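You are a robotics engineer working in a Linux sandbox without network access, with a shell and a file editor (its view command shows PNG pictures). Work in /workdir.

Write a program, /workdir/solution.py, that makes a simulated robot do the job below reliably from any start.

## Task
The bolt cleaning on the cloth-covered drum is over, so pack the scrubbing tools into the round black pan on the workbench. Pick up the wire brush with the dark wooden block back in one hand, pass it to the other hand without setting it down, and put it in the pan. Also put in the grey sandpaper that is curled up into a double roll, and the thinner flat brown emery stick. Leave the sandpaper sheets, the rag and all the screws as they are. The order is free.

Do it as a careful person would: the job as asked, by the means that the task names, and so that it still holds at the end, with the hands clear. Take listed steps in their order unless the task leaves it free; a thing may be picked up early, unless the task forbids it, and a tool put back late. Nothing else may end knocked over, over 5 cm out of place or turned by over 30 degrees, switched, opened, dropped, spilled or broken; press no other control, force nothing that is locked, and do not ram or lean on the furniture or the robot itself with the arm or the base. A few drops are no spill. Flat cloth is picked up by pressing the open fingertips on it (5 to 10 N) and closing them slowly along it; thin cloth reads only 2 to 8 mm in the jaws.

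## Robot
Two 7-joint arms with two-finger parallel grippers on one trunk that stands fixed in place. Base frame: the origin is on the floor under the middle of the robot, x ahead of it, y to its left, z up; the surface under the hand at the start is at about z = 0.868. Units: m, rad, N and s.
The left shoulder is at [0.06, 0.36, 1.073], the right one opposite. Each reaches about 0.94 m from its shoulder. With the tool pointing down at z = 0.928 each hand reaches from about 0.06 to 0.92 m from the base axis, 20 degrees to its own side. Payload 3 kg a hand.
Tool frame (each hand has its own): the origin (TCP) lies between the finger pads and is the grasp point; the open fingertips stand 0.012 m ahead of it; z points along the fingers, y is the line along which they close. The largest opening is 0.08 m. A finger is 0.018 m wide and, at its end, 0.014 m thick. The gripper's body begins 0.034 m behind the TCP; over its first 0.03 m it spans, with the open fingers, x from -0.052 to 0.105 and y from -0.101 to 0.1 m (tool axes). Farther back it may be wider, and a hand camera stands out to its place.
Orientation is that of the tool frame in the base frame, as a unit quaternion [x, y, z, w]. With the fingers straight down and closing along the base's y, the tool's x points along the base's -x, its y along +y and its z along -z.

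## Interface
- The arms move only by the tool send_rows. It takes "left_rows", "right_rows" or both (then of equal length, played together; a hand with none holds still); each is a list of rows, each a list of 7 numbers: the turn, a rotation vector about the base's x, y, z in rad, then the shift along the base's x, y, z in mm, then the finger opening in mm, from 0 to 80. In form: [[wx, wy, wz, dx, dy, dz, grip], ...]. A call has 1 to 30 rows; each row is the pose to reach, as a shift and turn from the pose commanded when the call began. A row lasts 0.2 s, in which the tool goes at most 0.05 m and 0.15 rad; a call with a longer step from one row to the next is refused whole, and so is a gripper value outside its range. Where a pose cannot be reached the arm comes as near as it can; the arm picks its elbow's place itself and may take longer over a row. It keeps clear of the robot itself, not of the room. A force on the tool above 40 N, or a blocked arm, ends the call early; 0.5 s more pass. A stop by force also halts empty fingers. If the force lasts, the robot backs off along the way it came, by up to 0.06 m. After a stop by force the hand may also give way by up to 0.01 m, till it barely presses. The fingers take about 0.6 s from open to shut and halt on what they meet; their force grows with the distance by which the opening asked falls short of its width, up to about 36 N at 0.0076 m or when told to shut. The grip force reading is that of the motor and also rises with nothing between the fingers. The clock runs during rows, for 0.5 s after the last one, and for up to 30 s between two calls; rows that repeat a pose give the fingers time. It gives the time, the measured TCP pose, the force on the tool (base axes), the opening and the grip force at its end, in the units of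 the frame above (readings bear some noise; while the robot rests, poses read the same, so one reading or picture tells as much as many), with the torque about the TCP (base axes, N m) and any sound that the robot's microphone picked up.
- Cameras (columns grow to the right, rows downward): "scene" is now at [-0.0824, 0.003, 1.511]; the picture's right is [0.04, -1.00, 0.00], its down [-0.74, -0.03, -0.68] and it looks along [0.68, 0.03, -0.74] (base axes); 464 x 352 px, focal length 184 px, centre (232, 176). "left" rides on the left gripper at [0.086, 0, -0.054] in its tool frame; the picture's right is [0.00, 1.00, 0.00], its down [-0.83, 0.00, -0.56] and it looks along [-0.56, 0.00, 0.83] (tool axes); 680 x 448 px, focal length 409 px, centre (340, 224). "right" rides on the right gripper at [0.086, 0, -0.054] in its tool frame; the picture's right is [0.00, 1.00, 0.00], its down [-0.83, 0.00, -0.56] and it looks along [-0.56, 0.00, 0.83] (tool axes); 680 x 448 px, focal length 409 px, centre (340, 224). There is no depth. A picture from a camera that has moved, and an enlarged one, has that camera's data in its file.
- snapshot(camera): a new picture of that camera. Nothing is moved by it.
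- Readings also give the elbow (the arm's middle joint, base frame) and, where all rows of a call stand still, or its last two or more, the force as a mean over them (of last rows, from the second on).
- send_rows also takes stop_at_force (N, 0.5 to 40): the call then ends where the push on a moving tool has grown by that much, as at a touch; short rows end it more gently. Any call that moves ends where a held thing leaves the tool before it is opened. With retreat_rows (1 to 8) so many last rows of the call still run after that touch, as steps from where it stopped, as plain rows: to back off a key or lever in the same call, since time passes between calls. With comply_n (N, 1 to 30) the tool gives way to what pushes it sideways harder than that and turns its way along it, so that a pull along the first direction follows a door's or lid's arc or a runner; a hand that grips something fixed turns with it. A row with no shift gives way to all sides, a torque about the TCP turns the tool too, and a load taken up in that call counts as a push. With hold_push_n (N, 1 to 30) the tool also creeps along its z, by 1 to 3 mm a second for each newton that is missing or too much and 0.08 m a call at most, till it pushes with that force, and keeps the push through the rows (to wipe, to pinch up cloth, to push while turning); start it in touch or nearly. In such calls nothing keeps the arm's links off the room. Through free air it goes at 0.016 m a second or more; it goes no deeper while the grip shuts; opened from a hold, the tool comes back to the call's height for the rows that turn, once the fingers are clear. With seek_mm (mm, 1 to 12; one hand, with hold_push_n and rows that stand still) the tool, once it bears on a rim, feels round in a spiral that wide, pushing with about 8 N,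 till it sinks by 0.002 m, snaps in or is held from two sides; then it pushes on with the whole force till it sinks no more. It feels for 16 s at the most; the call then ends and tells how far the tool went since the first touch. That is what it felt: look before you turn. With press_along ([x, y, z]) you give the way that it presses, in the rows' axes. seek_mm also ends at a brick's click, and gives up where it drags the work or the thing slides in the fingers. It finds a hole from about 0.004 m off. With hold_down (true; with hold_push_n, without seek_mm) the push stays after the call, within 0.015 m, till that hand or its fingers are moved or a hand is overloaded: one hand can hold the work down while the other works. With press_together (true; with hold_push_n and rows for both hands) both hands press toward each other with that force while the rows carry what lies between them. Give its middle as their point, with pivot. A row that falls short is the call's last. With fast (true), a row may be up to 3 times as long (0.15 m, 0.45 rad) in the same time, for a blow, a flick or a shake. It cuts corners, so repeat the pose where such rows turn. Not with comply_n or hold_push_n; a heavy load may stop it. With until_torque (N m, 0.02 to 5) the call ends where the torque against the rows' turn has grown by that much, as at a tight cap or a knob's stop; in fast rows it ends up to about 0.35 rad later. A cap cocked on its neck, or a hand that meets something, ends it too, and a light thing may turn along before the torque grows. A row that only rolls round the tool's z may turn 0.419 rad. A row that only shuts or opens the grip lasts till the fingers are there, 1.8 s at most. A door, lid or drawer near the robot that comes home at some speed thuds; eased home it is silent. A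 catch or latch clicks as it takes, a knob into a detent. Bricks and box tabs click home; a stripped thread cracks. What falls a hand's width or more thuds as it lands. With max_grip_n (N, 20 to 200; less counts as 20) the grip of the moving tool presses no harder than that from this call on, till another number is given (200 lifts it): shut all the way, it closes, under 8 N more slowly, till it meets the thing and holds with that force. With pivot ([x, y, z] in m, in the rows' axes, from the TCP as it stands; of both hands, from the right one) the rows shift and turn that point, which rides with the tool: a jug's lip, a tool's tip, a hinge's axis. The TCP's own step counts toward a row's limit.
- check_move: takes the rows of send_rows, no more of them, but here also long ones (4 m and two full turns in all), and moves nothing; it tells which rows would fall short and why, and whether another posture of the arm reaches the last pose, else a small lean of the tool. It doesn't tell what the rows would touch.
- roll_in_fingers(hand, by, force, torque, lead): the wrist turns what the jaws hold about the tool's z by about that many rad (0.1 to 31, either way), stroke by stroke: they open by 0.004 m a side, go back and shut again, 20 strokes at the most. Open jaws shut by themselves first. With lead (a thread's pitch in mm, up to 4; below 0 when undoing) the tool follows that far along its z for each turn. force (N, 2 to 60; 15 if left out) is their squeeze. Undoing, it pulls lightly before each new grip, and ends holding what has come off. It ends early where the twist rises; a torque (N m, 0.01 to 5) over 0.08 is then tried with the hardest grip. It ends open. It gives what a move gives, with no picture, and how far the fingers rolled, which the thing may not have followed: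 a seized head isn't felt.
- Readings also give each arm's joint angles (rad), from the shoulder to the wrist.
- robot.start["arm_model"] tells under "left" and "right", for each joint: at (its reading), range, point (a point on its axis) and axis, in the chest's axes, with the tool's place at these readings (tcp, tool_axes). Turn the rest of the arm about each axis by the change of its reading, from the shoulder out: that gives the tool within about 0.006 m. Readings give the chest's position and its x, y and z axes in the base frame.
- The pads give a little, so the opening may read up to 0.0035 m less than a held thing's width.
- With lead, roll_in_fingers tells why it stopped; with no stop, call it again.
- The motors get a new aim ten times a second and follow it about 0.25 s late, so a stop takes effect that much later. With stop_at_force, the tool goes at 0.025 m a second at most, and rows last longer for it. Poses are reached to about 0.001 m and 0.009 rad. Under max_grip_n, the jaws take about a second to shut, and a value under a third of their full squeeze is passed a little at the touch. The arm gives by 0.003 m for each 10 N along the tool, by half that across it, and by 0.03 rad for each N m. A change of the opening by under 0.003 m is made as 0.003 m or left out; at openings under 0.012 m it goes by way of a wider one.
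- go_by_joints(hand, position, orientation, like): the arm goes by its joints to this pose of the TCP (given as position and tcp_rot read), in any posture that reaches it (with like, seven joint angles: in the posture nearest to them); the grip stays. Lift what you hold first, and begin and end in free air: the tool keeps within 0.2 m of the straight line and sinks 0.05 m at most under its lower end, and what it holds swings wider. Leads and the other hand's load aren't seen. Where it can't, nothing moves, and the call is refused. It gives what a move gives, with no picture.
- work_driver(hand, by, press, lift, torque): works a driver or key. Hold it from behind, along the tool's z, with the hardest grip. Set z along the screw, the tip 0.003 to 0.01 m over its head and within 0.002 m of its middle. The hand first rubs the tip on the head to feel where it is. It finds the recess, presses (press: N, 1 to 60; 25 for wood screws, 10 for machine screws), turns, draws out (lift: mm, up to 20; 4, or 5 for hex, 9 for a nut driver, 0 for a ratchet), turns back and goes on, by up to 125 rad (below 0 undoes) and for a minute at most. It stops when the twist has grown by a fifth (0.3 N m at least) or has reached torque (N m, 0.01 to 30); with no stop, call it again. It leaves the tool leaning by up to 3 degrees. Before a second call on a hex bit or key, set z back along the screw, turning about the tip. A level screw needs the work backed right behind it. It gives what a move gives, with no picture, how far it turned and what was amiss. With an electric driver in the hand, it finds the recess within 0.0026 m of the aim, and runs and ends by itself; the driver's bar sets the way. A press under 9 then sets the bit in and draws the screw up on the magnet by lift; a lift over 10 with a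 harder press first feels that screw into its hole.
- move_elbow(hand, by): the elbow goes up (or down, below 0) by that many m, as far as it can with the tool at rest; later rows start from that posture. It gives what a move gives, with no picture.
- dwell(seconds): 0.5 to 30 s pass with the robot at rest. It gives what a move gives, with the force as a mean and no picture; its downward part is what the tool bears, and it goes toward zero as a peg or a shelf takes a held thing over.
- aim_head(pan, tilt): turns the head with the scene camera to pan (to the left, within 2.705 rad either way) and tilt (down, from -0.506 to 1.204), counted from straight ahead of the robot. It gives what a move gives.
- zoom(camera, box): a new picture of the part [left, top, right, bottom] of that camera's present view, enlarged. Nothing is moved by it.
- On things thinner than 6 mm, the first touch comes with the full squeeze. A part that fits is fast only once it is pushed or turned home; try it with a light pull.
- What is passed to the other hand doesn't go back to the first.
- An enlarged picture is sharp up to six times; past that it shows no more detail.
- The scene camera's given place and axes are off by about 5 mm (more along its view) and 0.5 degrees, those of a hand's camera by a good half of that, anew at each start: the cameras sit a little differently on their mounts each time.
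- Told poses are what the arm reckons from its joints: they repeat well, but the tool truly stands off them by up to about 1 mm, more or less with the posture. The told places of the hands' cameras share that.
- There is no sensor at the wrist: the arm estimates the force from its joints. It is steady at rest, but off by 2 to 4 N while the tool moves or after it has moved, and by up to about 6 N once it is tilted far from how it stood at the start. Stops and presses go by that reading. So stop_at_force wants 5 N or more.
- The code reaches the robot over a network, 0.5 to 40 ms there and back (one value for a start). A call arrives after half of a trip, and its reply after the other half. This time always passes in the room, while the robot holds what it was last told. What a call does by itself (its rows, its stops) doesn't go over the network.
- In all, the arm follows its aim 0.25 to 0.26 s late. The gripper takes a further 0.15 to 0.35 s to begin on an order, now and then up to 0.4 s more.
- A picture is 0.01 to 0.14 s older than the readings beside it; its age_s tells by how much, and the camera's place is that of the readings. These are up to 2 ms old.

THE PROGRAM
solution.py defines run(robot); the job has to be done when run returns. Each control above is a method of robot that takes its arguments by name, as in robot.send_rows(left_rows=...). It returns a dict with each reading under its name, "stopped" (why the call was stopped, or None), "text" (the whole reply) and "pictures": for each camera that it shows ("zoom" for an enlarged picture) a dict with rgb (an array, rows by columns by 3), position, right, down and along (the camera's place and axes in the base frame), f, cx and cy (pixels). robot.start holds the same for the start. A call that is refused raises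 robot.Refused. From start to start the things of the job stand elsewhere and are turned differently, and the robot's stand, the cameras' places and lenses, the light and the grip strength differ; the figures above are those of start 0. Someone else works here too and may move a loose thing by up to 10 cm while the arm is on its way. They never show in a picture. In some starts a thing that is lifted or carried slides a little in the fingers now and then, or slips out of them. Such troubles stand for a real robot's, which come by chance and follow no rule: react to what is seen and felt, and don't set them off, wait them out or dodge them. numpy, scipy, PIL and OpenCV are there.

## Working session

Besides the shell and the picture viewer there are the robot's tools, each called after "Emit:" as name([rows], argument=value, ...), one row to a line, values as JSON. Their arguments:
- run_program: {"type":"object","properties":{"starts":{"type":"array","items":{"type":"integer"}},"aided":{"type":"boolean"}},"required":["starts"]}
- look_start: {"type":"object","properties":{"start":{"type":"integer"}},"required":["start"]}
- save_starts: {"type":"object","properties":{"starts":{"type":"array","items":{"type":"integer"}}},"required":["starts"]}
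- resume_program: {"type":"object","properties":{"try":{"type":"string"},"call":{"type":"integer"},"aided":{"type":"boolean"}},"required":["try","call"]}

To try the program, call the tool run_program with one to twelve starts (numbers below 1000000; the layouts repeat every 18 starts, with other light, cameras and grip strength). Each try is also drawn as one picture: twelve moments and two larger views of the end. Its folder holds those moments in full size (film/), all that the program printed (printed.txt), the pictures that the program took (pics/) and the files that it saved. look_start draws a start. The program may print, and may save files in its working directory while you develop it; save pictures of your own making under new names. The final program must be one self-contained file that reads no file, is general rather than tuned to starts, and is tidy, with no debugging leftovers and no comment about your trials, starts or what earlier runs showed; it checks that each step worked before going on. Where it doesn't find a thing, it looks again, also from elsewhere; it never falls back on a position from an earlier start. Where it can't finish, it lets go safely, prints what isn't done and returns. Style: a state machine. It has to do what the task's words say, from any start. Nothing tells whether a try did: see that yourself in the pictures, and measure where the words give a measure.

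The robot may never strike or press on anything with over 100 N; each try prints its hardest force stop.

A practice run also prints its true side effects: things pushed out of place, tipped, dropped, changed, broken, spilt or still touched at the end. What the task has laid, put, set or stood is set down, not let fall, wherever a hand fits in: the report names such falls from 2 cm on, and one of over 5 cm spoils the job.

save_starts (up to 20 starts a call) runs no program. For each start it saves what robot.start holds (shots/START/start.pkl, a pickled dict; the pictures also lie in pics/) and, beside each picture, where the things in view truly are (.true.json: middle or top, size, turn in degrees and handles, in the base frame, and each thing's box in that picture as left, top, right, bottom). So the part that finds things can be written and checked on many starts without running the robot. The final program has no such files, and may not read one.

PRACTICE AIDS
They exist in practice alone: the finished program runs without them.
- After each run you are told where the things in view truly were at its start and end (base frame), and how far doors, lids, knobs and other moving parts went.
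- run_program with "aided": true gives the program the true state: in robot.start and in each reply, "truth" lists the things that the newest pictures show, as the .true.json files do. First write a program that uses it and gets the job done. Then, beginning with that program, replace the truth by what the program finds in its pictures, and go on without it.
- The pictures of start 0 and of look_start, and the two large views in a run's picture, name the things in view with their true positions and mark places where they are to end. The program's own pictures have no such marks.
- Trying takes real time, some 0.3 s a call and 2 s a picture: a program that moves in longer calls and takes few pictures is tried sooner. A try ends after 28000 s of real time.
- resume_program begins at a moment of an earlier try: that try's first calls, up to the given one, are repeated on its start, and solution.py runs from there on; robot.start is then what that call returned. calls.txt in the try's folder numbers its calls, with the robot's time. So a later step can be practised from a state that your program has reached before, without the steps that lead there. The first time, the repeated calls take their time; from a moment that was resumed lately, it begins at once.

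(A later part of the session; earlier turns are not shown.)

```bash
cd /workdir && ls && ls dev runs && wc -l dev/p*.py solution.py && cat build.sh
```

```text
__pycache__
build.sh
dev
pics
runs
shots
solution.py
start0
tmp
dev:
data.py
exp_stick.py
hook_log.py
lib0.py
mont.py
p0_head.py
p1_geo.py
p2_vision.py
p3_plan.py
p4_arms.py
p5_job.py
show.py
thold.py
thold2.py
tplan.py
tvis.py
tvis_rep.py
util.py

runs:
002_start0
003_start0
004_start12
004_start3
005_start0
005_start1
005_start10
005_start11
005_start13
005_start2
005_start4
005_start5
005_start6
005_start7
005_start8
005_start9
006_start0
006_start10
007_start0
007_start10
008_start10
008_start13
009_start11
010_start10
010_start13
010_start4
010_start6
011_start101
011_start102
011_start103
011_start104
011_start14
011_start15
011_start16
011_start17
011_start18
011_start26
014_start200
014_start201
014_start206
015_start201
015_start202
015_start203
015_start204
015_start205
015_start206
015_start207
015_start208
    78 dev/p0_head.py
   134 dev/p1_geo.py
   367 dev/p2_vision.py
   296 dev/p3_plan.py
   160 dev/p4_arms.py
   352 dev/p5_job.py
  1470 solution.py
  2857 total
#!/bin/bash
cd /workdir/dev
case $1 in
 truth) cat p0_head.py p1_geo.py p3_plan.py p4_arms.py p5_job.py hook_log.py hook_truth.py;;
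 dev) cat p0_head.py p1_geo.py p2_vision.py p3_plan.py p4_arms.py p5_job.py hook_log.py ${2:+$2};;
 final) cat p0_head.py p1_geo.py p2_vision.py p3_plan.py p4_arms.py p5_job.py;;
esac > ../solution.py
python3 -m py_compile ../solution.py
```

```bash
cd /workdir && cat dev/p0_head.py dev/p1_geo.py dev/p3_plan.py
```

```text
"""Pack the wire brush, the sandpaper roll and the emery stick into the black pan.

The roll and the stick are set down along the two sides of the pan. The brush is then
picked up, passed between the facing hands and set down in the lane left between them.
Lengths are in m and angles in rad; a pose is a 4 x 4 matrix in the base frame.
"""
from collections import Counter
from dataclasses import astuple, dataclass, replace
from enum import Enum, auto

import cv2
import numpy as np
from scipy import ndimage
from scipy.spatial.transform import Rotation


# ---------------------------------------------------------------- the things

BENCH_Z = 0.868
CLOTH_Z = BENCH_Z + 0.001
CLUTTER_Z = BENCH_Z + 0.035
PAN_FLOOR_Z = BENCH_Z + 0.004
PAN_RIM_Z = BENCH_Z + 0.066
PAN_FLOOR_RADIUS = 0.088
PAN_RIM_RADIUS = 0.105
BLOCK_THICKNESS = 0.022
BRISTLE_SPAN = (-0.080, 0.028)


@dataclass(frozen=True)
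class Kind:
    name: str
    length: float
    width: float
    height: float
    squeeze: float = 0
    held_gap: tuple = ()


ROLL = Kind("sandpaper roll", 0.123, 0.029, 0.017, 20, (0.010, 0.034))
STICK = Kind("emery stick", 0.102, 0.017, 0.009, 20, (0.005, 0.023))
BRUSH = Kind("wire brush", 0.170, 0.051, 0.048, 200, (0.016, 0.060))
PAN = Kind("black pan", 2 * PAN_RIM_RADIUS, 2 * PAN_RIM_RADIUS, PAN_RIM_Z - BENCH_Z)
KINDS = (ROLL, STICK, BRUSH)


@dataclass(frozen=True, eq=False)
class Spot:
    """A thing at rest. A brush on its side has its bare end towards its own +x and its
    bristles towards y * bristles; bristles is 0 for any other lie and any other thing."""
    kind: Kind
    xy: np.ndarray
    yaw: float
    base: float = CLOTH_Z
    bristles: int = 0

    @property
    def pose(self):
        return make_pose([*self.xy, self.base + self.kind.height / 2], turn_about("z", self.yaw))

    def is_near(self, other, distance, angle):
        turn = wrap(self.yaw - other.yaw, 2 * np.pi if self.bristles else np.pi)
        return self.bristles == other.bristles and np.linalg.norm(self.xy - other.xy) < distance and abs(turn) < angle

    def local(self, points):
        """The x and y of points in the thing's own axes."""
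        return (points[..., :2] - self.xy) @ turn_about("z", self.yaw)[:2, :2]


def footprint(kind, bristles=0):
    """The rectangles (x0, x1, y0, y1) that a thing covers, in its own axes."""
    x, y = kind.length / 2, kind.width / 2
    if not bristles:
        return [(-x, x, -y, y)]
    back, face, tips = -bristles * y, bristles * (BLOCK_THICKNESS - y), bristles * y
    return [(-x, x, *sorted((back, face))), (*BRISTLE_SPAN, *sorted((face, tips)))]


# ---------------------------------------------------------------- geometry and the arms' build

HANDS = ("left", "right")
OTHER = {"left": "right", "right": "left"}
SIDE = {"left": 1, "right": -1}
SHOULDER = {hand: np.array([0.06, 0.36 * SIDE[hand], 1.073]) for hand in HANDS}
UPPER_ARM, FOREARM, WRIST_OFFSET, TOOL_LENGTH = 0.3266, 0.3928, 0.088, 0.207
TWIST_MIDDLE, TWIST_HALF_RANGE = -0.785, 2.862
MAX_OPENING = 0.08
FINGER_TIP = 0.012
CAMERA_PLACE = np.array([0.086, 0.0, -0.054])
CAMERA_LEAN = np.radians(34)
UP = np.array([0.0, 0.0, 1.0])


def unit(vectors):
    return vectors / np.maximum(np.linalg.norm(vectors, axis=-1, keepdims=True), 1e-9)


def dot(a, b):
    return np.sum(a * b, axis=-1)


def wrap(angle, period=2 * np.pi):
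    return (angle + period / 2) % period - period / 2


def heading(angle):
    return np.stack([np.cos(angle), np.sin(angle)], axis=-1)


def combinations(*ranges):
    """Every combination of the values, as one flat array for each range."""
    return [grid.ravel() for grid in np.meshgrid(*ranges, indexing="ij")]


def lattice(xs, ys, zs):
    return np.stack(combinations(xs, ys, zs), axis=-1).astype(float)


def turn_about(axis, angle):
    turn = np.asarray(angle, float)[..., None] * np.eye(3)["xyz".index(axis)]
    return Rotation.from_rotvec(turn).as_matrix()


def make_pose(position, rotation=np.eye(3)):
    position = np.asarray(position, float)
    pose = np.zeros((*np.broadcast_shapes(position.shape[:-1], rotation.shape[:-2]), 4, 4))
    pose[..., :3, :3], pose[..., :3, 3], pose[..., 3, 3] = rotation, position, 1
    return pose


def tool_rotation(yaw, pitch=0.0, roll=0.0):
    """Fingers down; at yaw 0 the camera is on the robot's side, and pitch raises its side."""
    return turn_about("z", yaw) @ turn_about("y", np.pi + pitch) @ turn_about("x", roll)


def raised(pose, height):
    return make_pose(np.asarray(height)[..., None] * UP) @ pose


def at_height(pose, z):
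    return raised(pose, z - pose[..., 2, 3])


def backed_off(pose, distance):
    return pose @ make_pose([0, 0, -distance])


def transform(pose, points):
    return points @ np.swapaxes(pose[..., :3, :3], -1, -2) + pose[..., None, :3, 3]


def difference(a, b):
    """The distance and the angle between two poses."""
    turn = Rotation.from_matrix(a[:3, :3] @ b[:3, :3].T)
    return np.linalg.norm(a[:3, 3] - b[:3, 3]), turn.magnitude()


def azimuth(hand, xy):
    return np.arctan2(xy[1] - SHOULDER[hand][1], xy[0] - SHOULDER[hand][0])


def posture(hand, poses):
    """The shoulder-to-wrist distance and the last joint's angle of an elbow-up arm."""
    x, z = poses[..., :3, 0], poses[..., :3, 2]
    flange = poses[..., :3, 3] - TOOL_LENGTH * z - SHOULDER[hand]
    forearm = flange
    for _ in range(3):
        outward = unit(forearm - dot(forearm, z)[..., None] * z)
        wrist = flange - WRIST_OFFSET * outward
        stretch, line = np.linalg.norm(wrist, axis=-1), unit(wrist)
        cosine = (stretch ** 2 + FOREARM ** 2 - UPPER_ARM ** 2) / (2 * stretch * FOREARM)
        droop = 0.7 * np.arccos(np.clip(cosine, -1, 1))[..., None]
        forearm = line * np.cos(droop) - unit(UP - line[..., 2:] * line) * np.sin(droop)
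    twist = -SIDE[hand] * np.arctan2(dot(np.cross(outward, -x), z), dot(outward, -x))
    return stretch, TWIST_MIDDLE + wrap(twist - TWIST_MIDDLE)


def elbow_swivel(hand, pose, elbow):
    """How far the elbow is swung from its highest place, about the line from shoulder to wrist."""
    line = unit(pose[:3, 3] - TOOL_LENGTH * pose[:3, 2] - SHOULDER[hand])
    upper_arm = np.asarray(elbow) - SHOULDER[hand]
    return np.arccos(np.clip(unit(upper_arm - (upper_arm @ line) * line) @ unit(UP - line[2] * line), -1, 1))


def excess(value, limit, scale):
    return (np.maximum(value - limit, 0) / scale) ** 2


def strain(hand, poses):
    """A cost for poses near the arm's limits; infinite beyond them."""
    stretch, twist = posture(hand, poses)
    spare = TWIST_HALF_RANGE - np.abs(twist - TWIST_MIDDLE)
    cost = excess(stretch, 0.685, 0.015) + excess(-stretch, -0.36, 0.04) + excess(-spare, -0.5, 0.2)
    return np.where((stretch > 0.714) | (spare < 0.1), np.inf, cost)


def finger_points(opening):
    tips = [lattice([-0.009, 0.009], side * (opening / 2 + np.array([0, 0.014])), [FINGER_TIP])
            for side in (-1, 1)]
    backs = lattice([-0.010, 0.010], np.array([-1, 1]) * (opening / 2 + 0.026), [-0.024])
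    return np.vstack([*tips, backs])


BODY_POINTS = np.vstack([
    lattice([-0.018, 0, 0.018], np.linspace(-0.093, 0.093, 25), [-0.034]),
    lattice([-0.021, 0, 0.021], [-0.101, 0.101], [-0.044]),
    lattice([-0.052, -0.044, -0.036, -0.028], [-0.017, 0, 0.017], [-0.044]),
    lattice([0.082, 0.090, 0.098, 0.106], [-0.013, 0.013], [-0.049]),
    lattice(np.linspace(0.035, 0.075, 6), [0], [-0.068]),
])


# ---------------------------------------------------------------- planning

TRAVEL_Z = BENCH_Z + 0.115
LANE_HALF_WIDTH = 0.034
TIP_CLEARANCE = 0.0038
LEAST_TIP_CLEARANCE = 0.0014
BRUSH_GRIP_DEPTH = 0.011
PASS_Z = BENCH_Z + 0.195
PASS_SPACING = 0.028


@dataclass(frozen=True, eq=False)
class Hold:
    """A thing in a hand; pose is the thing's in the tool frame, with its z towards the palm."""
    kind: Kind
    hand: str
    pose: np.ndarray
    bristles: int = 0

    @property
    def pitch(self):
        return np.arctan2(self.pose[0, 2], -self.pose[2, 2])

    @property
    def along(self):
        """Where the fingers are along the thing's own x."""
        return np.linalg.inv(self.pose)[0, 3]

    @property
    def sign(self):
        """1 if the thing's own x points to the camera's side, else -1."""
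        return np.sign(self.pose[0, 0])


@dataclass(frozen=True, eq=False)
class Grasp:
    pose: np.ndarray
    opening: float
    hold: Hold
    cost: float


@dataclass(frozen=True, eq=False)
class Placing:
    """The tool's pose where the thing, or the hand before it, meets the pan."""
    pose: np.ndarray
    floor_gap: float
    cost: float


class Scene:
    """Where the pan and the things at rest were last seen."""

    def __init__(self):
        self.spots = {}

    @property
    def pan(self):
        return self.spots[PAN].xy

    def in_pan(self, kind):
        return (kind in self.spots and PAN in self.spots
                and np.linalg.norm(self.spots[kind].xy - self.pan) < PAN_FLOOR_RADIUS)

    def contents(self):
        return [self.spots[kind] for kind in KINDS if self.in_pan(kind)]

    def update(self, found):
        """Take in new spots; what lies in the pan has moved with it."""
        for spot in self.contents() if PAN in found else ():
            self.spots[spot.kind] = replace(spot, xy=spot.xy + found[PAN].xy - self.pan)
        self.spots.update(found)
        for spot in self.contents():
            self.spots[spot.kind] = replace(spot, base=PAN_FLOOR_Z)

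    def heights(self, points, margin, without=None):
        """The top of whatever is known to be under the points, each thing grown by margin."""
        radius = np.linalg.norm(points[..., :2] - self.pan, axis=-1)
        top = np.interp(radius + margin, [PAN_FLOOR_RADIUS, PAN_RIM_RADIUS - 0.002],
                        [PAN_FLOOR_Z, PAN_RIM_Z])
        top[radius - margin > PAN_RIM_RADIUS] = BENCH_Z
        for spot in self.spots.values():
            if spot.kind not in (PAN, without):
                x, y = np.moveaxis(spot.local(points), -1, 0)
                for x0, x1, y0, y1 in footprint(spot.kind, spot.bristles):
                    over = (x > x0 - margin) & (x < x1 + margin) & (y > y0 - margin) & (y < y1 + margin)
                    top[over] = np.maximum(top[over], spot.base + spot.kind.height)
        return top

    def lane_yaw(self):
        """The direction in which the things are to lie in the pan."""
        for spot in self.contents():
            return spot.yaw
        nearest = min(HANDS, key=lambda hand: np.linalg.norm(self.pan - SHOULDER[hand][:2]))
        return azimuth(nearest, self.pan)


def underside(hold):
    """Points on the held thing's lower face, in the tool frame."""
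    faces = [lattice(np.linspace(x0, x1, 7), [y0, (y0 + y1) / 2, y1], [-hold.kind.height / 2])
             for x0, x1, y0, y1 in footprint(hold.kind, hold.bristles)]
    return transform(hold.pose, np.vstack(faces))


def release_opening(kind):
    return kind.width + 0.010


def plan_placing(hold, scene, quick=False):
    """The pose that lays the held thing lowest in the pan, clear of the brush's lane.

    The hand is as wide as the pan, so it leans sideways, one end inside and one over the rim."""
    brush = hold.kind is BRUSH
    if brush:
        across, rolls = np.arange(-0.021, 0.022, 0.007 if quick else 0.003), [0]
    else:
        across, rolls = np.arange(-0.06, 0.061, 0.012 if quick else 0.004), [-22, -16, -11, 0, 11, 16, 22]
    turns = [0, 180] if quick else [0, 180, -8, 8, 172, 188, *range(30, 180, 30), *range(210, 360, 30)]
    turn, v, slope, roll = combinations(np.radians(turns), across, np.radians([0, -7, 7]), np.radians(rolls))
    lane = scene.lane_yaw()
    rotation = tool_rotation(lane + turn, hold.pitch + slope, roll)
    middle = rotation @ hold.pose[:3, 3]
    xy = scene.pan + v[:, None] * heading(lane + turn + np.pi / 2) - middle[:, :2]
    poses = make_pose(np.column_stack([xy, np.zeros(len(xy))]), rotation)

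    def touch_height(points, margin):
        return (scene.heights(points, margin, without=hold.kind) - points[..., 2]).max(axis=-1)

    thing = transform(poses, underside(hold))
    fingers = transform(poses, finger_points(release_opening(hold.kind)))
    body = transform(poses, BODY_POINTS)
    thing_z = touch_height(thing, 0.001)
    z = np.max([thing_z, touch_height(fingers, 0.003), touch_height(body, 0.005) + 0.003,
                CLUTTER_Z - 0.01 - body[..., 2].min(axis=-1)], axis=0)
    floor_gap = z + thing[..., 2].min(axis=-1) - PAN_FLOOR_Z
    fall = z + middle[:, 2] - PAN_FLOOR_Z - hold.kind.height / 2
    poses = raised(poses, z)

    cost = (fall / 0.004 + (z - thing_z) / 0.004 + excess(fall, 0.012, 0.003)
            + (touch_height(thing, 0.005) - thing_z) / 0.02 + (roll / 0.3) ** 2 + (slope / 0.2) ** 2
            + strain(hold.hand, at_height(poses, TRAVEL_Z)))
    if not brush and not scene.in_pan(BRUSH):
        offset = dot(thing[..., :2] - scene.pan, heading(lane + np.pi / 2))
        clear = np.maximum(offset.min(axis=-1), -offset.max(axis=-1))
        cost += np.maximum(LANE_HALF_WIDTH + 0.006 - clear, 0) / 0.003
    cost[fall > 0.04] = np.inf
    best = np.argmin(cost)
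    return Placing(poses[best], floor_gap[best], cost[best])


def hold_of(kind, hand, sign, along, pitch, bristles):
    """The hold that results from shutting the fingers at a place along a thing's x."""
    rotation = tool_rotation(np.pi * (sign > 0), pitch)
    if kind is BRUSH:
        z = kind.height / 2 - BRUSH_GRIP_DEPTH
    else:
        clearance = max(TIP_CLEARANCE - 0.0045 * np.sin(pitch), LEAST_TIP_CLEARANCE)
        z = clearance - kind.height / 2 - (finger_points(0) @ rotation[2]).min()
    return Hold(kind, hand, np.linalg.inv(make_pose([along, 0, z], rotation)), bristles)


def possible_holds(kind, hand, bristles, signs=(-1, 1)):
    """Holds that keep the fingers on the thing's full width, each with a cost."""
    if kind is not BRUSH:
        places, pitches = np.arange(-0.03, 0.031, 0.015), [0, 8, 15, 22, 30, 38]
    elif bristles:
        places, pitches = [-0.06, -0.045, -0.03, -0.016, 0, 0.014], [-13, -7, 0, 8, 15, 22, 30]
    else:
        places, pitches = [-0.015, 0, 0.015], [-13, -7, 0, 8, 15, 22, 30]
    return [(hold_of(kind, hand, sign, along, pitch, bristles), (along / 0.03) ** 2 + (pitch / 0.35) ** 2)
            for sign, along, pitch in zip(*combinations(signs, places, np.radians(pitches)))]


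def plan_receiving(given, scene, cache):
    """The other hand's hold on the brush, from the opposite side, and its cost."""
    hand, options = OTHER[given.hand], [(None, np.inf)]
    for hold, cost in possible_holds(BRUSH, hand, -given.bristles, signs=[given.sign]):
        if abs(hold.along - given.along) >= PASS_SPACING and hold.pitch >= -1e-6:
            options.append((hold, cost + placing_cost(hold, scene, cache)))
    return min(options, key=lambda option: option[1])


def placing_cost(hold, scene, cache):
    key = (hold.hand, hold.sign * hold.bristles, hold.sign if hold.bristles else 0,
           round(hold.sign * hold.along, 4), round(hold.pitch, 3))
    if key not in cache:
        cache[key] = plan_placing(hold, scene, quick=True).cost
    return cache[key]


def grasp_options(spot, hand, scene, litter, failed):
    """Grasps that are in reach and clear of the other things.

    To clear a tall neighbour the hand may lean a little, or take a light thing askew;
    the shutting fingers then turn it into line."""
    kind = spot.kind
    holds, hold_costs = zip(*possible_holds(kind, hand, spot.bristles))
    skews, leans = ([0], [0]) if kind is BRUSH else ([0, -12, 12, -25, 25, -40, 40], [0, -4, 4])
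    index, skew, lean = combinations(np.arange(len(holds)), np.radians(skews), np.radians(leans))
    poses = spot.pose @ make_pose([0, 0, 0], turn_about("x", lean)) @ np.linalg.inv([h.pose for h in holds])[index]
    poses[:, :3, :3] = turn_about("z", skew) @ poses[:, :3, :3]
    spare = 0.024 if kind is BRUSH else 0.016
    openings = kind.width / np.cos(skew) + 0.018 * np.abs(np.tan(skew)) + spare
    fingers = np.array([finger_points(opening) for opening in openings])
    poses = raised(poses, np.maximum(
        spot.base + LEAST_TIP_CLEARANCE - transform(poses, fingers)[..., 2].min(axis=-1), 0))
    fingers, body = transform(poses, fingers), transform(poses, BODY_POINTS)

    def clearance(points, margin):
        return (points[..., 2] - scene.heights(points, margin, without=kind)).min(axis=-1)

    lowest = body[..., 2].min(axis=-1)
    cost = (np.array(hold_costs)[index] + (skew / 0.2) ** 2 + (lean / 0.1) ** 2
            + strain(hand, at_height(poses, TRAVEL_Z)) + excess(-lowest, -CLUTTER_Z - 0.008, 0.008)
            + 3 * (clearance(body, 0.008) < 0.004) + 3 * (clearance(fingers, 0.006) < -0.001))
    if kind is STICK:
        cost += np.maximum((poses[:, :2, 3] - spot.xy) @ unit(spot.xy), 0) / 0.015
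    if litter is not None and kind is not BRUSH:
        cost += 12 * litter(fingers[:, :8])
    for grasp in failed:
        if grasp.hold.hand == hand:
            unlike = np.sum(((poses - grasp.pose)[:, :3] / [0.7, 0.7, 0.7, 0.015]) ** 2, axis=(1, 2))
            cost += 5 / (1 + unlike)
    blocked = (clearance(body, 0.003) < 0.002) | (clearance(fingers, 0.001) < -0.001)
    cost[blocked | (openings > MAX_OPENING) | (lowest < spot.base + kind.height + 0.001)] = np.inf
    return [Grasp(poses[i], openings[i], holds[index[i]], cost[i]) for i in np.argsort(cost)
            if np.isfinite(cost[i])]


def plan_grasp(spot, scene, hands, to_pass, litter=None, failed=()):
    """The cheapest grasp from which the thing can go on into the pan, or None.

    It shuns what litter reports under the fingertips, and grasps like those that failed."""
    best, cache = None, {}
    for hand in hands:
        for grasp in grasp_options(spot, hand, scene, litter, failed):
            if best is not None and grasp.cost > best.cost:
                break
            onward = (plan_receiving(grasp.hold, scene, cache)[1] if to_pass
                      else placing_cost(grasp.hold, scene, cache))
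            if np.isfinite(onward) and (best is None or grasp.cost + onward < best.cost):
                best = replace(grasp, cost=grasp.cost + onward)
    return best


@dataclass(frozen=True, eq=False)
class Meeting:
    """Where the brush is passed: the hands lie level and face each other, cameras towards the robot."""
    middle: np.ndarray
    yaw: np.ndarray

    def brush(self, hold, swing):
        rotation = (turn_about("z", self.yaw) @ turn_about("x", -SIDE[hold.hand] * swing)
                    @ turn_about("z", np.pi * (hold.sign > 0)))
        return make_pose(self.middle, rotation)

    def passing(self, hold):
        return self.brush(hold, np.pi / 2) @ np.linalg.inv(hold.pose)

    def showing(self, hold):
        """The holder's pose that turns the brush's side towards the watching hand."""
        return self.brush(hold, 0) @ np.linalg.inv(hold.pose)

    def watching(self, hand):
        rotation = turn_about("z", self.yaw) @ turn_about("x", -SIDE[hand] * np.pi / 2) @ tool_rotation(0.0)
        return make_pose(self.middle, rotation) @ make_pose([0.05, 0, -0.19])


def plan_meeting(given, taken, wanted_xy):
    """The meeting nearest to wanted_xy that suits both arms, or None."""
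    dx, dy, yaw = combinations(np.arange(-0.3, 0.01, 0.02), np.arange(-0.2, 0.21, 0.025),
                               np.radians(np.arange(-30, 31, 10)))
    middles = np.column_stack([wanted_xy[0] + dx, wanted_xy[1] + dy, np.full(len(dx), PASS_Z)])
    meetings = Meeting(middles, yaw)
    cost = (dx / 0.06) ** 2 + (dy / 0.04) ** 2 + (yaw / 0.3) ** 2
    for hold in (given, taken):
        for poses in (meetings.passing(hold), meetings.showing(hold), meetings.watching(hold.hand)):
            cost += strain(hold.hand, poses)
    best = np.argmin(cost)
    return Meeting(middles[best], yaw[best]) if np.isfinite(cost[best]) else None


def plan_view(hand, target, distance, yaw):
    """A pose whose camera looks down on target from about that distance and tool yaw, or None."""
    turn, pitch, scale = combinations(np.radians(np.arange(-180, 180, 15)),
                                      np.radians([30, 22, 14, 5, -5, -15]), [1, 0.85, 1.2])
    rotation = tool_rotation(yaw + turn, pitch)
    lean = CAMERA_LEAN - 0.08
    to_target = CAMERA_PLACE + (distance * scale)[:, None] * np.array([-np.sin(lean), 0, np.cos(lean)])
    poses = make_pose(target - np.einsum("nij,nj->ni", rotation, to_target), rotation)
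    cost = strain(hand, poses) + (turn / 0.7) ** 2 + ((lean - pitch) / 0.25) ** 2 + ((scale - 1) / 0.15) ** 2
    cost[poses[:, 2, 3] < TRAVEL_Z] = np.inf
    best = np.argmin(cost)
    return poses[best] if np.isfinite(cost[best]) else None
```

```bash
cd /workdir && cat dev/p4_arms.py dev/hook_log.py
```

```text
# ---------------------------------------------------------------- the arms

FAST, CAREFUL, SLOW, CREEP = 0.045, 0.025, 0.005, 0.002
TURN_PER_ROW = 0.13
ROWS_PER_CALL = 30


class Trouble(Exception):
    """A step did not go as planned."""


class OutOfReach(Trouble):
    """An arm could not follow its route."""


class Slipped(Trouble):
    """The held thing is no longer between the fingers."""


def swing_and_yaw(hand, pose):
    """A tool's lean from straight down, and its yaw, unwrapped within the last joint's range."""
    z = pose[:3, 2]
    swing = unit(np.cross(-UP, z)) * np.arccos(np.clip(-z[2], -1, 1))
    x = Rotation.from_rotvec(-swing).apply(pose[:3, 0])
    expected = azimuth(hand, pose[:2, 3]) + SIDE[hand] * posture(hand, pose)[1]
    return swing, expected + wrap(np.arctan2(-x[1], -x[0]) - expected)


def steps_between(hand, start, end, stride):
    (swing0, yaw0), (swing1, yaw1) = swing_and_yaw(hand, start), swing_and_yaw(hand, end)
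    shift = end[:3, 3] - start[:3, 3]
    turn = np.linalg.norm(swing1 - swing0) + abs(yaw1 - yaw0)
    count = int(np.ceil(max(np.linalg.norm(shift) / stride, turn / TURN_PER_ROW, 1e-3)))
    part = np.arange(1, count + 1) / count
    swings = Rotation.from_rotvec(swing0 + part[:, None] * (swing1 - swing0)).as_matrix()
    return list(make_pose(start[:3, 3] + part[:, None] * shift,
                          swings @ tool_rotation(yaw0 + part * (yaw1 - yaw0))))


class Arms:
    """Moves the hands to absolute poses and watches what they hold."""

    def __init__(self, robot):
        self.robot = robot
        self.reading = robot.start
        self.aim = {hand: self.pose(hand) for hand in HANDS}
        self.opening = dict.fromkeys(HANDS, MAX_OPENING)
        self.holds = {}

    def pose(self, hand):
        rotation = Rotation.from_quat(self.reading[f"{hand}_tcp_rot"]).as_matrix()
        return make_pose(self.reading[f"{hand}_position"], rotation)

    def gap(self, hand):
        return self.reading[f"{hand}_finger_gap"]

    def grips(self, hand, kind):
        return kind.held_gap[0] < self.gap(hand) < kind.held_gap[1] and self.reading[f"{hand}_grip_force"] > 4

    def _row(self, hand, pose):
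        aim = self.aim[hand]
        turn = Rotation.from_matrix(pose[:3, :3] @ aim[:3, :3].T).as_rotvec()
        return [float(value) for value in (*turn, *(pose[:3, 3] - aim[:3, 3]) * 1000, self.opening[hand] * 1000)]

    def _send(self, steps, **options):
        rows = {f"{hand}_rows": [self._row(hand, pose) for pose in poses] for hand, poses in steps.items()}
        self.reading = self.robot.send_rows(**rows, **options)
        stopped = self.reading["stopped"]
        for hand, poses in steps.items():
            reached = self.pose(hand)
            distance, angle = difference(reached, poses[-1])
            if stopped or distance > 0.005 or angle > 0.03:
                self.aim[hand] = reached
            else:
                self.aim[hand] = make_pose(0.7 * poses[-1][:3, 3] + 0.3 * reached[:3, 3], poses[-1][:3, :3])
        for hand, hold in self.holds.items():
            if not self.grips(hand, hold.kind):
                raise Slipped(f"the {hold.kind.name} left the {hand} hand")
        return stopped

    def _follow(self, routes, stride, **options):
        steps = {hand: [pose for start, end in zip([self.aim[hand], *route], route)
                        for pose in steps_between(hand, start, end, stride)] for hand, route in routes.items()}
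        count = max(len(poses) for poses in steps.values())
        for first in range(0, count, ROWS_PER_CALL):
            indices = range(first, min(first + ROWS_PER_CALL, count))
            stopped = self._send({hand: [poses[min(i, len(poses) - 1)] for i in indices]
                                  for hand, poses in steps.items()}, **options)
            if stopped:
                return stopped
        return None

    def _shortfall(self, routes, tolerance):
        """The first hand that is not at its route's end, or None."""
        for hand, route in routes.items():
            distance, angle = difference(self.pose(hand), route[-1])
            if distance > tolerance or angle > 10 * tolerance:
                return hand
        return None

    def move(self, routes, stride=None, tolerance=0.008):
        """Take each hand of routes through its poses; raises Trouble if one does not get there."""
        stride = stride or (CAREFUL if self.holds else FAST)
        stopped = self._follow(routes, stride)
        if stopped:
            raise Trouble(stopped)
        hand = self._shortfall(routes, tolerance)
        if hand:
            raise OutOfReach(f"the {hand} hand fell short of its aim")

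    def raise_elbow(self, hand):
        """Bring an elbow that has drifted sideways back up, where the arm has most room to move."""
        if elbow_swivel(hand, self.pose(hand), self.reading[f"{hand}_elbow"]) > 0.35:
            self.reading = self.robot.move_elbow(hand=hand, by=0.3)
            self.aim[hand] = self.pose(hand)

    def feel(self, hand, pose, force=5, stride=CREEP):
        """Go towards pose until something is touched; tells whether it was."""
        return bool(self._follow({hand: [pose]}, stride, stop_at_force=force))

    def route_over(self, hand, *poses):
        """A route through the poses that crosses above everything on the drum and the bench."""
        ends = (self.aim[hand], *poses)
        lifted = [at_height(pose, max(pose[2, 3], TRAVEL_Z)) for pose in ends]
        return (lifted if self.aim[hand][2, 3] < TRAVEL_Z - 0.005 else lifted[1:]) + (
            [poses[-1]] if poses[-1][2, 3] < TRAVEL_Z - 1e-6 else [])

    def withdraw(self, hand):
        """Leave the work: straight up from a low pose, straight back from a level one."""
        aim = self.aim[hand]
        if aim[2, 3] < TRAVEL_Z - 0.005:
            self.move({hand: [at_height(aim, TRAVEL_Z)]}, CAREFUL, tolerance=0.03)
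        elif abs(aim[2, 2]) < 0.3:
            self.move({hand: [backed_off(aim, 0.06)]}, CAREFUL, tolerance=0.06)

    def set_opening(self, hand, opening, **options):
        self.opening[hand] = min(opening, MAX_OPENING)
        self._send({hand: [self.aim[hand]]}, **options)

    def shut(self, hand, kind):
        """Shut the fingers; tells whether the thing is between them."""
        self.set_opening(hand, 0, max_grip_n=kind.squeeze)
        self._send({hand: [self.aim[hand]] * 2})
        return self.grips(hand, kind)

    def take_over(self, hold):
        """Shut one hand on what the other holds, and open that one if it worked; tells whether it did."""
        given = self.holds.pop(OTHER[hold.hand])
        if not self.shut(hold.hand, hold.kind):
            self.holds[given.hand] = given
            return False
        self.holds[hold.hand] = hold
        self.set_opening(given.hand, MAX_OPENING)
        return True

    def release(self, hand, opening):
        self.holds.pop(hand, None)
        self.set_opening(hand, opening)




# ================= development hooks
import pickle as _pk, builtins as _bi, json as _js, traceback as _tb
_LOG=open('log.txt','w')
def log(*a): _bi.print(*a,file=_LOG,flush=True)
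def print(*a): log('PRINT',*a); _bi.print(*a)
NAMES={ROLL:'curled sandpaper roll',STICK:'rolled emery stick',BRUSH:'wire brush',PAN:'black drain pan'}
class Spy:
    def __init__(s,r):
        s.cloth=0.885; s.r=r; s.start=r.start; s.Refused=r.Refused; s.truth={}; s.n=0; s.calls=0; s.job=None; s.state=None; s.seen=set(); s.note(r.start)
    def note(s,rep):
        s.seen=set()
        for t in rep.get('truth',[]):
            if t['name']=='printed cover cloth':
                if abs(t['top_z']-getattr(s,'cloth',0.885))>0.003: log('   CLOTH top',t['top_z']); s.cloth=t['top_z']
            if t['name'] in NAMES.values():
                s.seen.add(t['name']); o=s.truth.get(t['name']); s.truth[t['name']]=t
                held=[h for h in (s.job.arms.holds.values() if s.job else []) if NAMES[h.kind]==t['name']]
                if held and 'left_position' in rep:
                    h=held[-1]; P=make_pose(rep[h.hand+'_position'],Rotation.from_quat(rep[h.hand+'_tcp_rot']).as_matrix())
                    e=P[:3,:3].T@(np.array(t['centre'])-P[:3,3])-h.pose[:3,3]
                    T=P@h.pose; log('      inhand',h.hand,np.round(e*1000),'tilt',t['tilt'],'dyaw %.0f'%wrap(t['yaw']-np.degrees(np.arctan2(T[1,0],T[0,0])),180),'tall %.0f'%(1000*np.diff(t['foot_top_z'])[0]))
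                elif not held and o and (np.linalg.norm(np.subtract(o['centre'],t['centre']))>0.003 or abs(wrap(o['yaw']-t['yaw'],360))>3):
                    log('   MOVED',t['name'],o['centre'],o['yaw'],'->',t['centre'],t['yaw'],'tilt',t['tilt'])
    def send_rows(s,**k):
        s.calls+=1; r=s.r.send_rows(**k)
        for h in HANDS:
            if h+'_rows' in k:
                log(f"  #{s.calls} t{r['time']:.1f} {h[0]} n{len(k[h+'_rows'])}",r[h+'_position'],'q',np.round(r[h+'_joint angles'],1).tolist(),'F',r[h+'_ft_force'],'gap',r[h+'_finger_gap'],r[h+'_grip_force'],('STOP '+r['stopped'][:150]) if r['stopped'] else '')
        extra=[l for l in r['text'].split('\n') if not l.startswith(('left_','right_','time','chest','head pan','left joints','right joints','stopped'))]
        if extra: log('      TEXT',extra)
        s.note(r); return r
    def __getattr__(s,name):
        f=getattr(s.r,name)
        def g(**k):
            s.calls+=1; r=f(**k); s.note(r)
            if name in('move_elbow','go_by_joints'): log(f'  #{s.calls}',name,k,np.round(s.job.arms.reading[k['hand']+'_joint angles'],1),'->',np.round(r[k['hand']+'_joint angles'],1),r['stopped'])
            if name=='snapshot': s.save(r,k)
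            return r
        return g
    def save(s,r,k):
                pic=dict(r['pictures'][k['camera']]); s.n+=1; a=s.job.arms
                fn=f"v{s.n:02d}_{s.state.name}_{k['camera'][0]}"; cv2.imwrite(fn+'.png',pic.pop('rgb')[...,::-1]); log(f'  #{s.calls} PIC',fn)
                _pk.dump(dict(pic=pic,hand=k['camera'],truth={n:dict(t,fresh=n in s.seen) for n,t in s.truth.items()},all=r.get('truth'),reading={x:y for x,y in a.reading.items() if x not in('pictures','truth','arm_model','text')},
                    holds={h:(o.kind.name,o.pose,o.bristles) for h,o in a.holds.items()},kind=s.job.kind and s.job.kind.name),open(fn+'.pkl','wb'))
class DevJob(Job):
    def step(s,state):
        s.trace(state); return Job.step(s,state)
    def look(s,hand,picture=None):
        if picture: s.robot.save(s.robot.start,dict(camera=hand))
        r=Job.look(s,hand,picture)
        for k in r:
            p=s.scene.spots[k]; t=s.robot.truth.get(NAMES[k])
            log('    SEE',k.name,np.round(p.xy,4),'yaw %.0f b %d'%(np.degrees(p.yaw),p.bristles),('err %s'%np.round((p.xy-t['centre'][:2])*1000)) if t else '')
        return r
    def trace(s,state):
        s.robot.state=state; log('STATE',state.name,s.kind and s.kind.name)
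        if state is State.GRASP:
            g=s.grasp; log('   grasp',g.hold.hand,np.round(g.pose[:3,3],4),'along %.0f pitch %.0f sign %d open %.0f cost %.1f'%(g.hold.along*1000,np.degrees(g.hold.pitch),g.hold.sign,g.opening*1000,g.cost))
        if state is State.SET_DOWN:
            p=s.placing; log('   placing',np.round(p.pose[:3,3],4),'roll %.0f gap %.0f cost %.1f'%(np.degrees(np.arcsin(p.pose[2,1])),p.floor_gap*1000,p.cost))
_gc=ground_change
def ground_change(*a):
    r=_gc(*a); log('    GROUND %.2f'%r); return r
def pan_is_gone(view,xy,_f=pan_is_gone):
    m=fit(view,PARTS[PAN],make_pose([*xy,PAN_RIM_Z]),(0.002,0.002,0),bands=[0.007]); log('    PANCHECK %.2f %.2f'%(m.score,m.share),np.round((m.pose[:2,3]-xy)*1000)); return _f(view,xy)
_cf=confidence
def confidence(m,p,k):
    r=_cf(m,p,k)
    if m.score>0.42 and m.share>0.15: log('      match',p.kind.name,np.round(p.xy,3),'b',p.bristles,'%.2f %.2f -> %.2f'%(m.score,m.share,r))
    return r
def _wrapm(name):
    f=getattr(Eyes,name)
    def g(s,h,*a):
        r=f(s,h,*a); D=np.linalg.inv(h.pose)@r.pose; log('    MEASURE',h.kind.name,'same' if r is h else '',np.round(D[:3,3]*1000),'%.0f'%np.degrees(np.arctan2(D[0,2],D[0,0]))); return r
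    setattr(Eyes,name,g)
_wrapm('measure_brush'); _wrapm('measure_rod')
def run(robot):
    spy=Spy(robot); job=DevJob(spy); spy.job=job
    try: job.run()
    except Exception: log(_tb.format_exc()); raise
    for n,t in spy.truth.items(): log('END',n,t['centre'],t['yaw'],t['tilt'],t['foot_top_z'])
```

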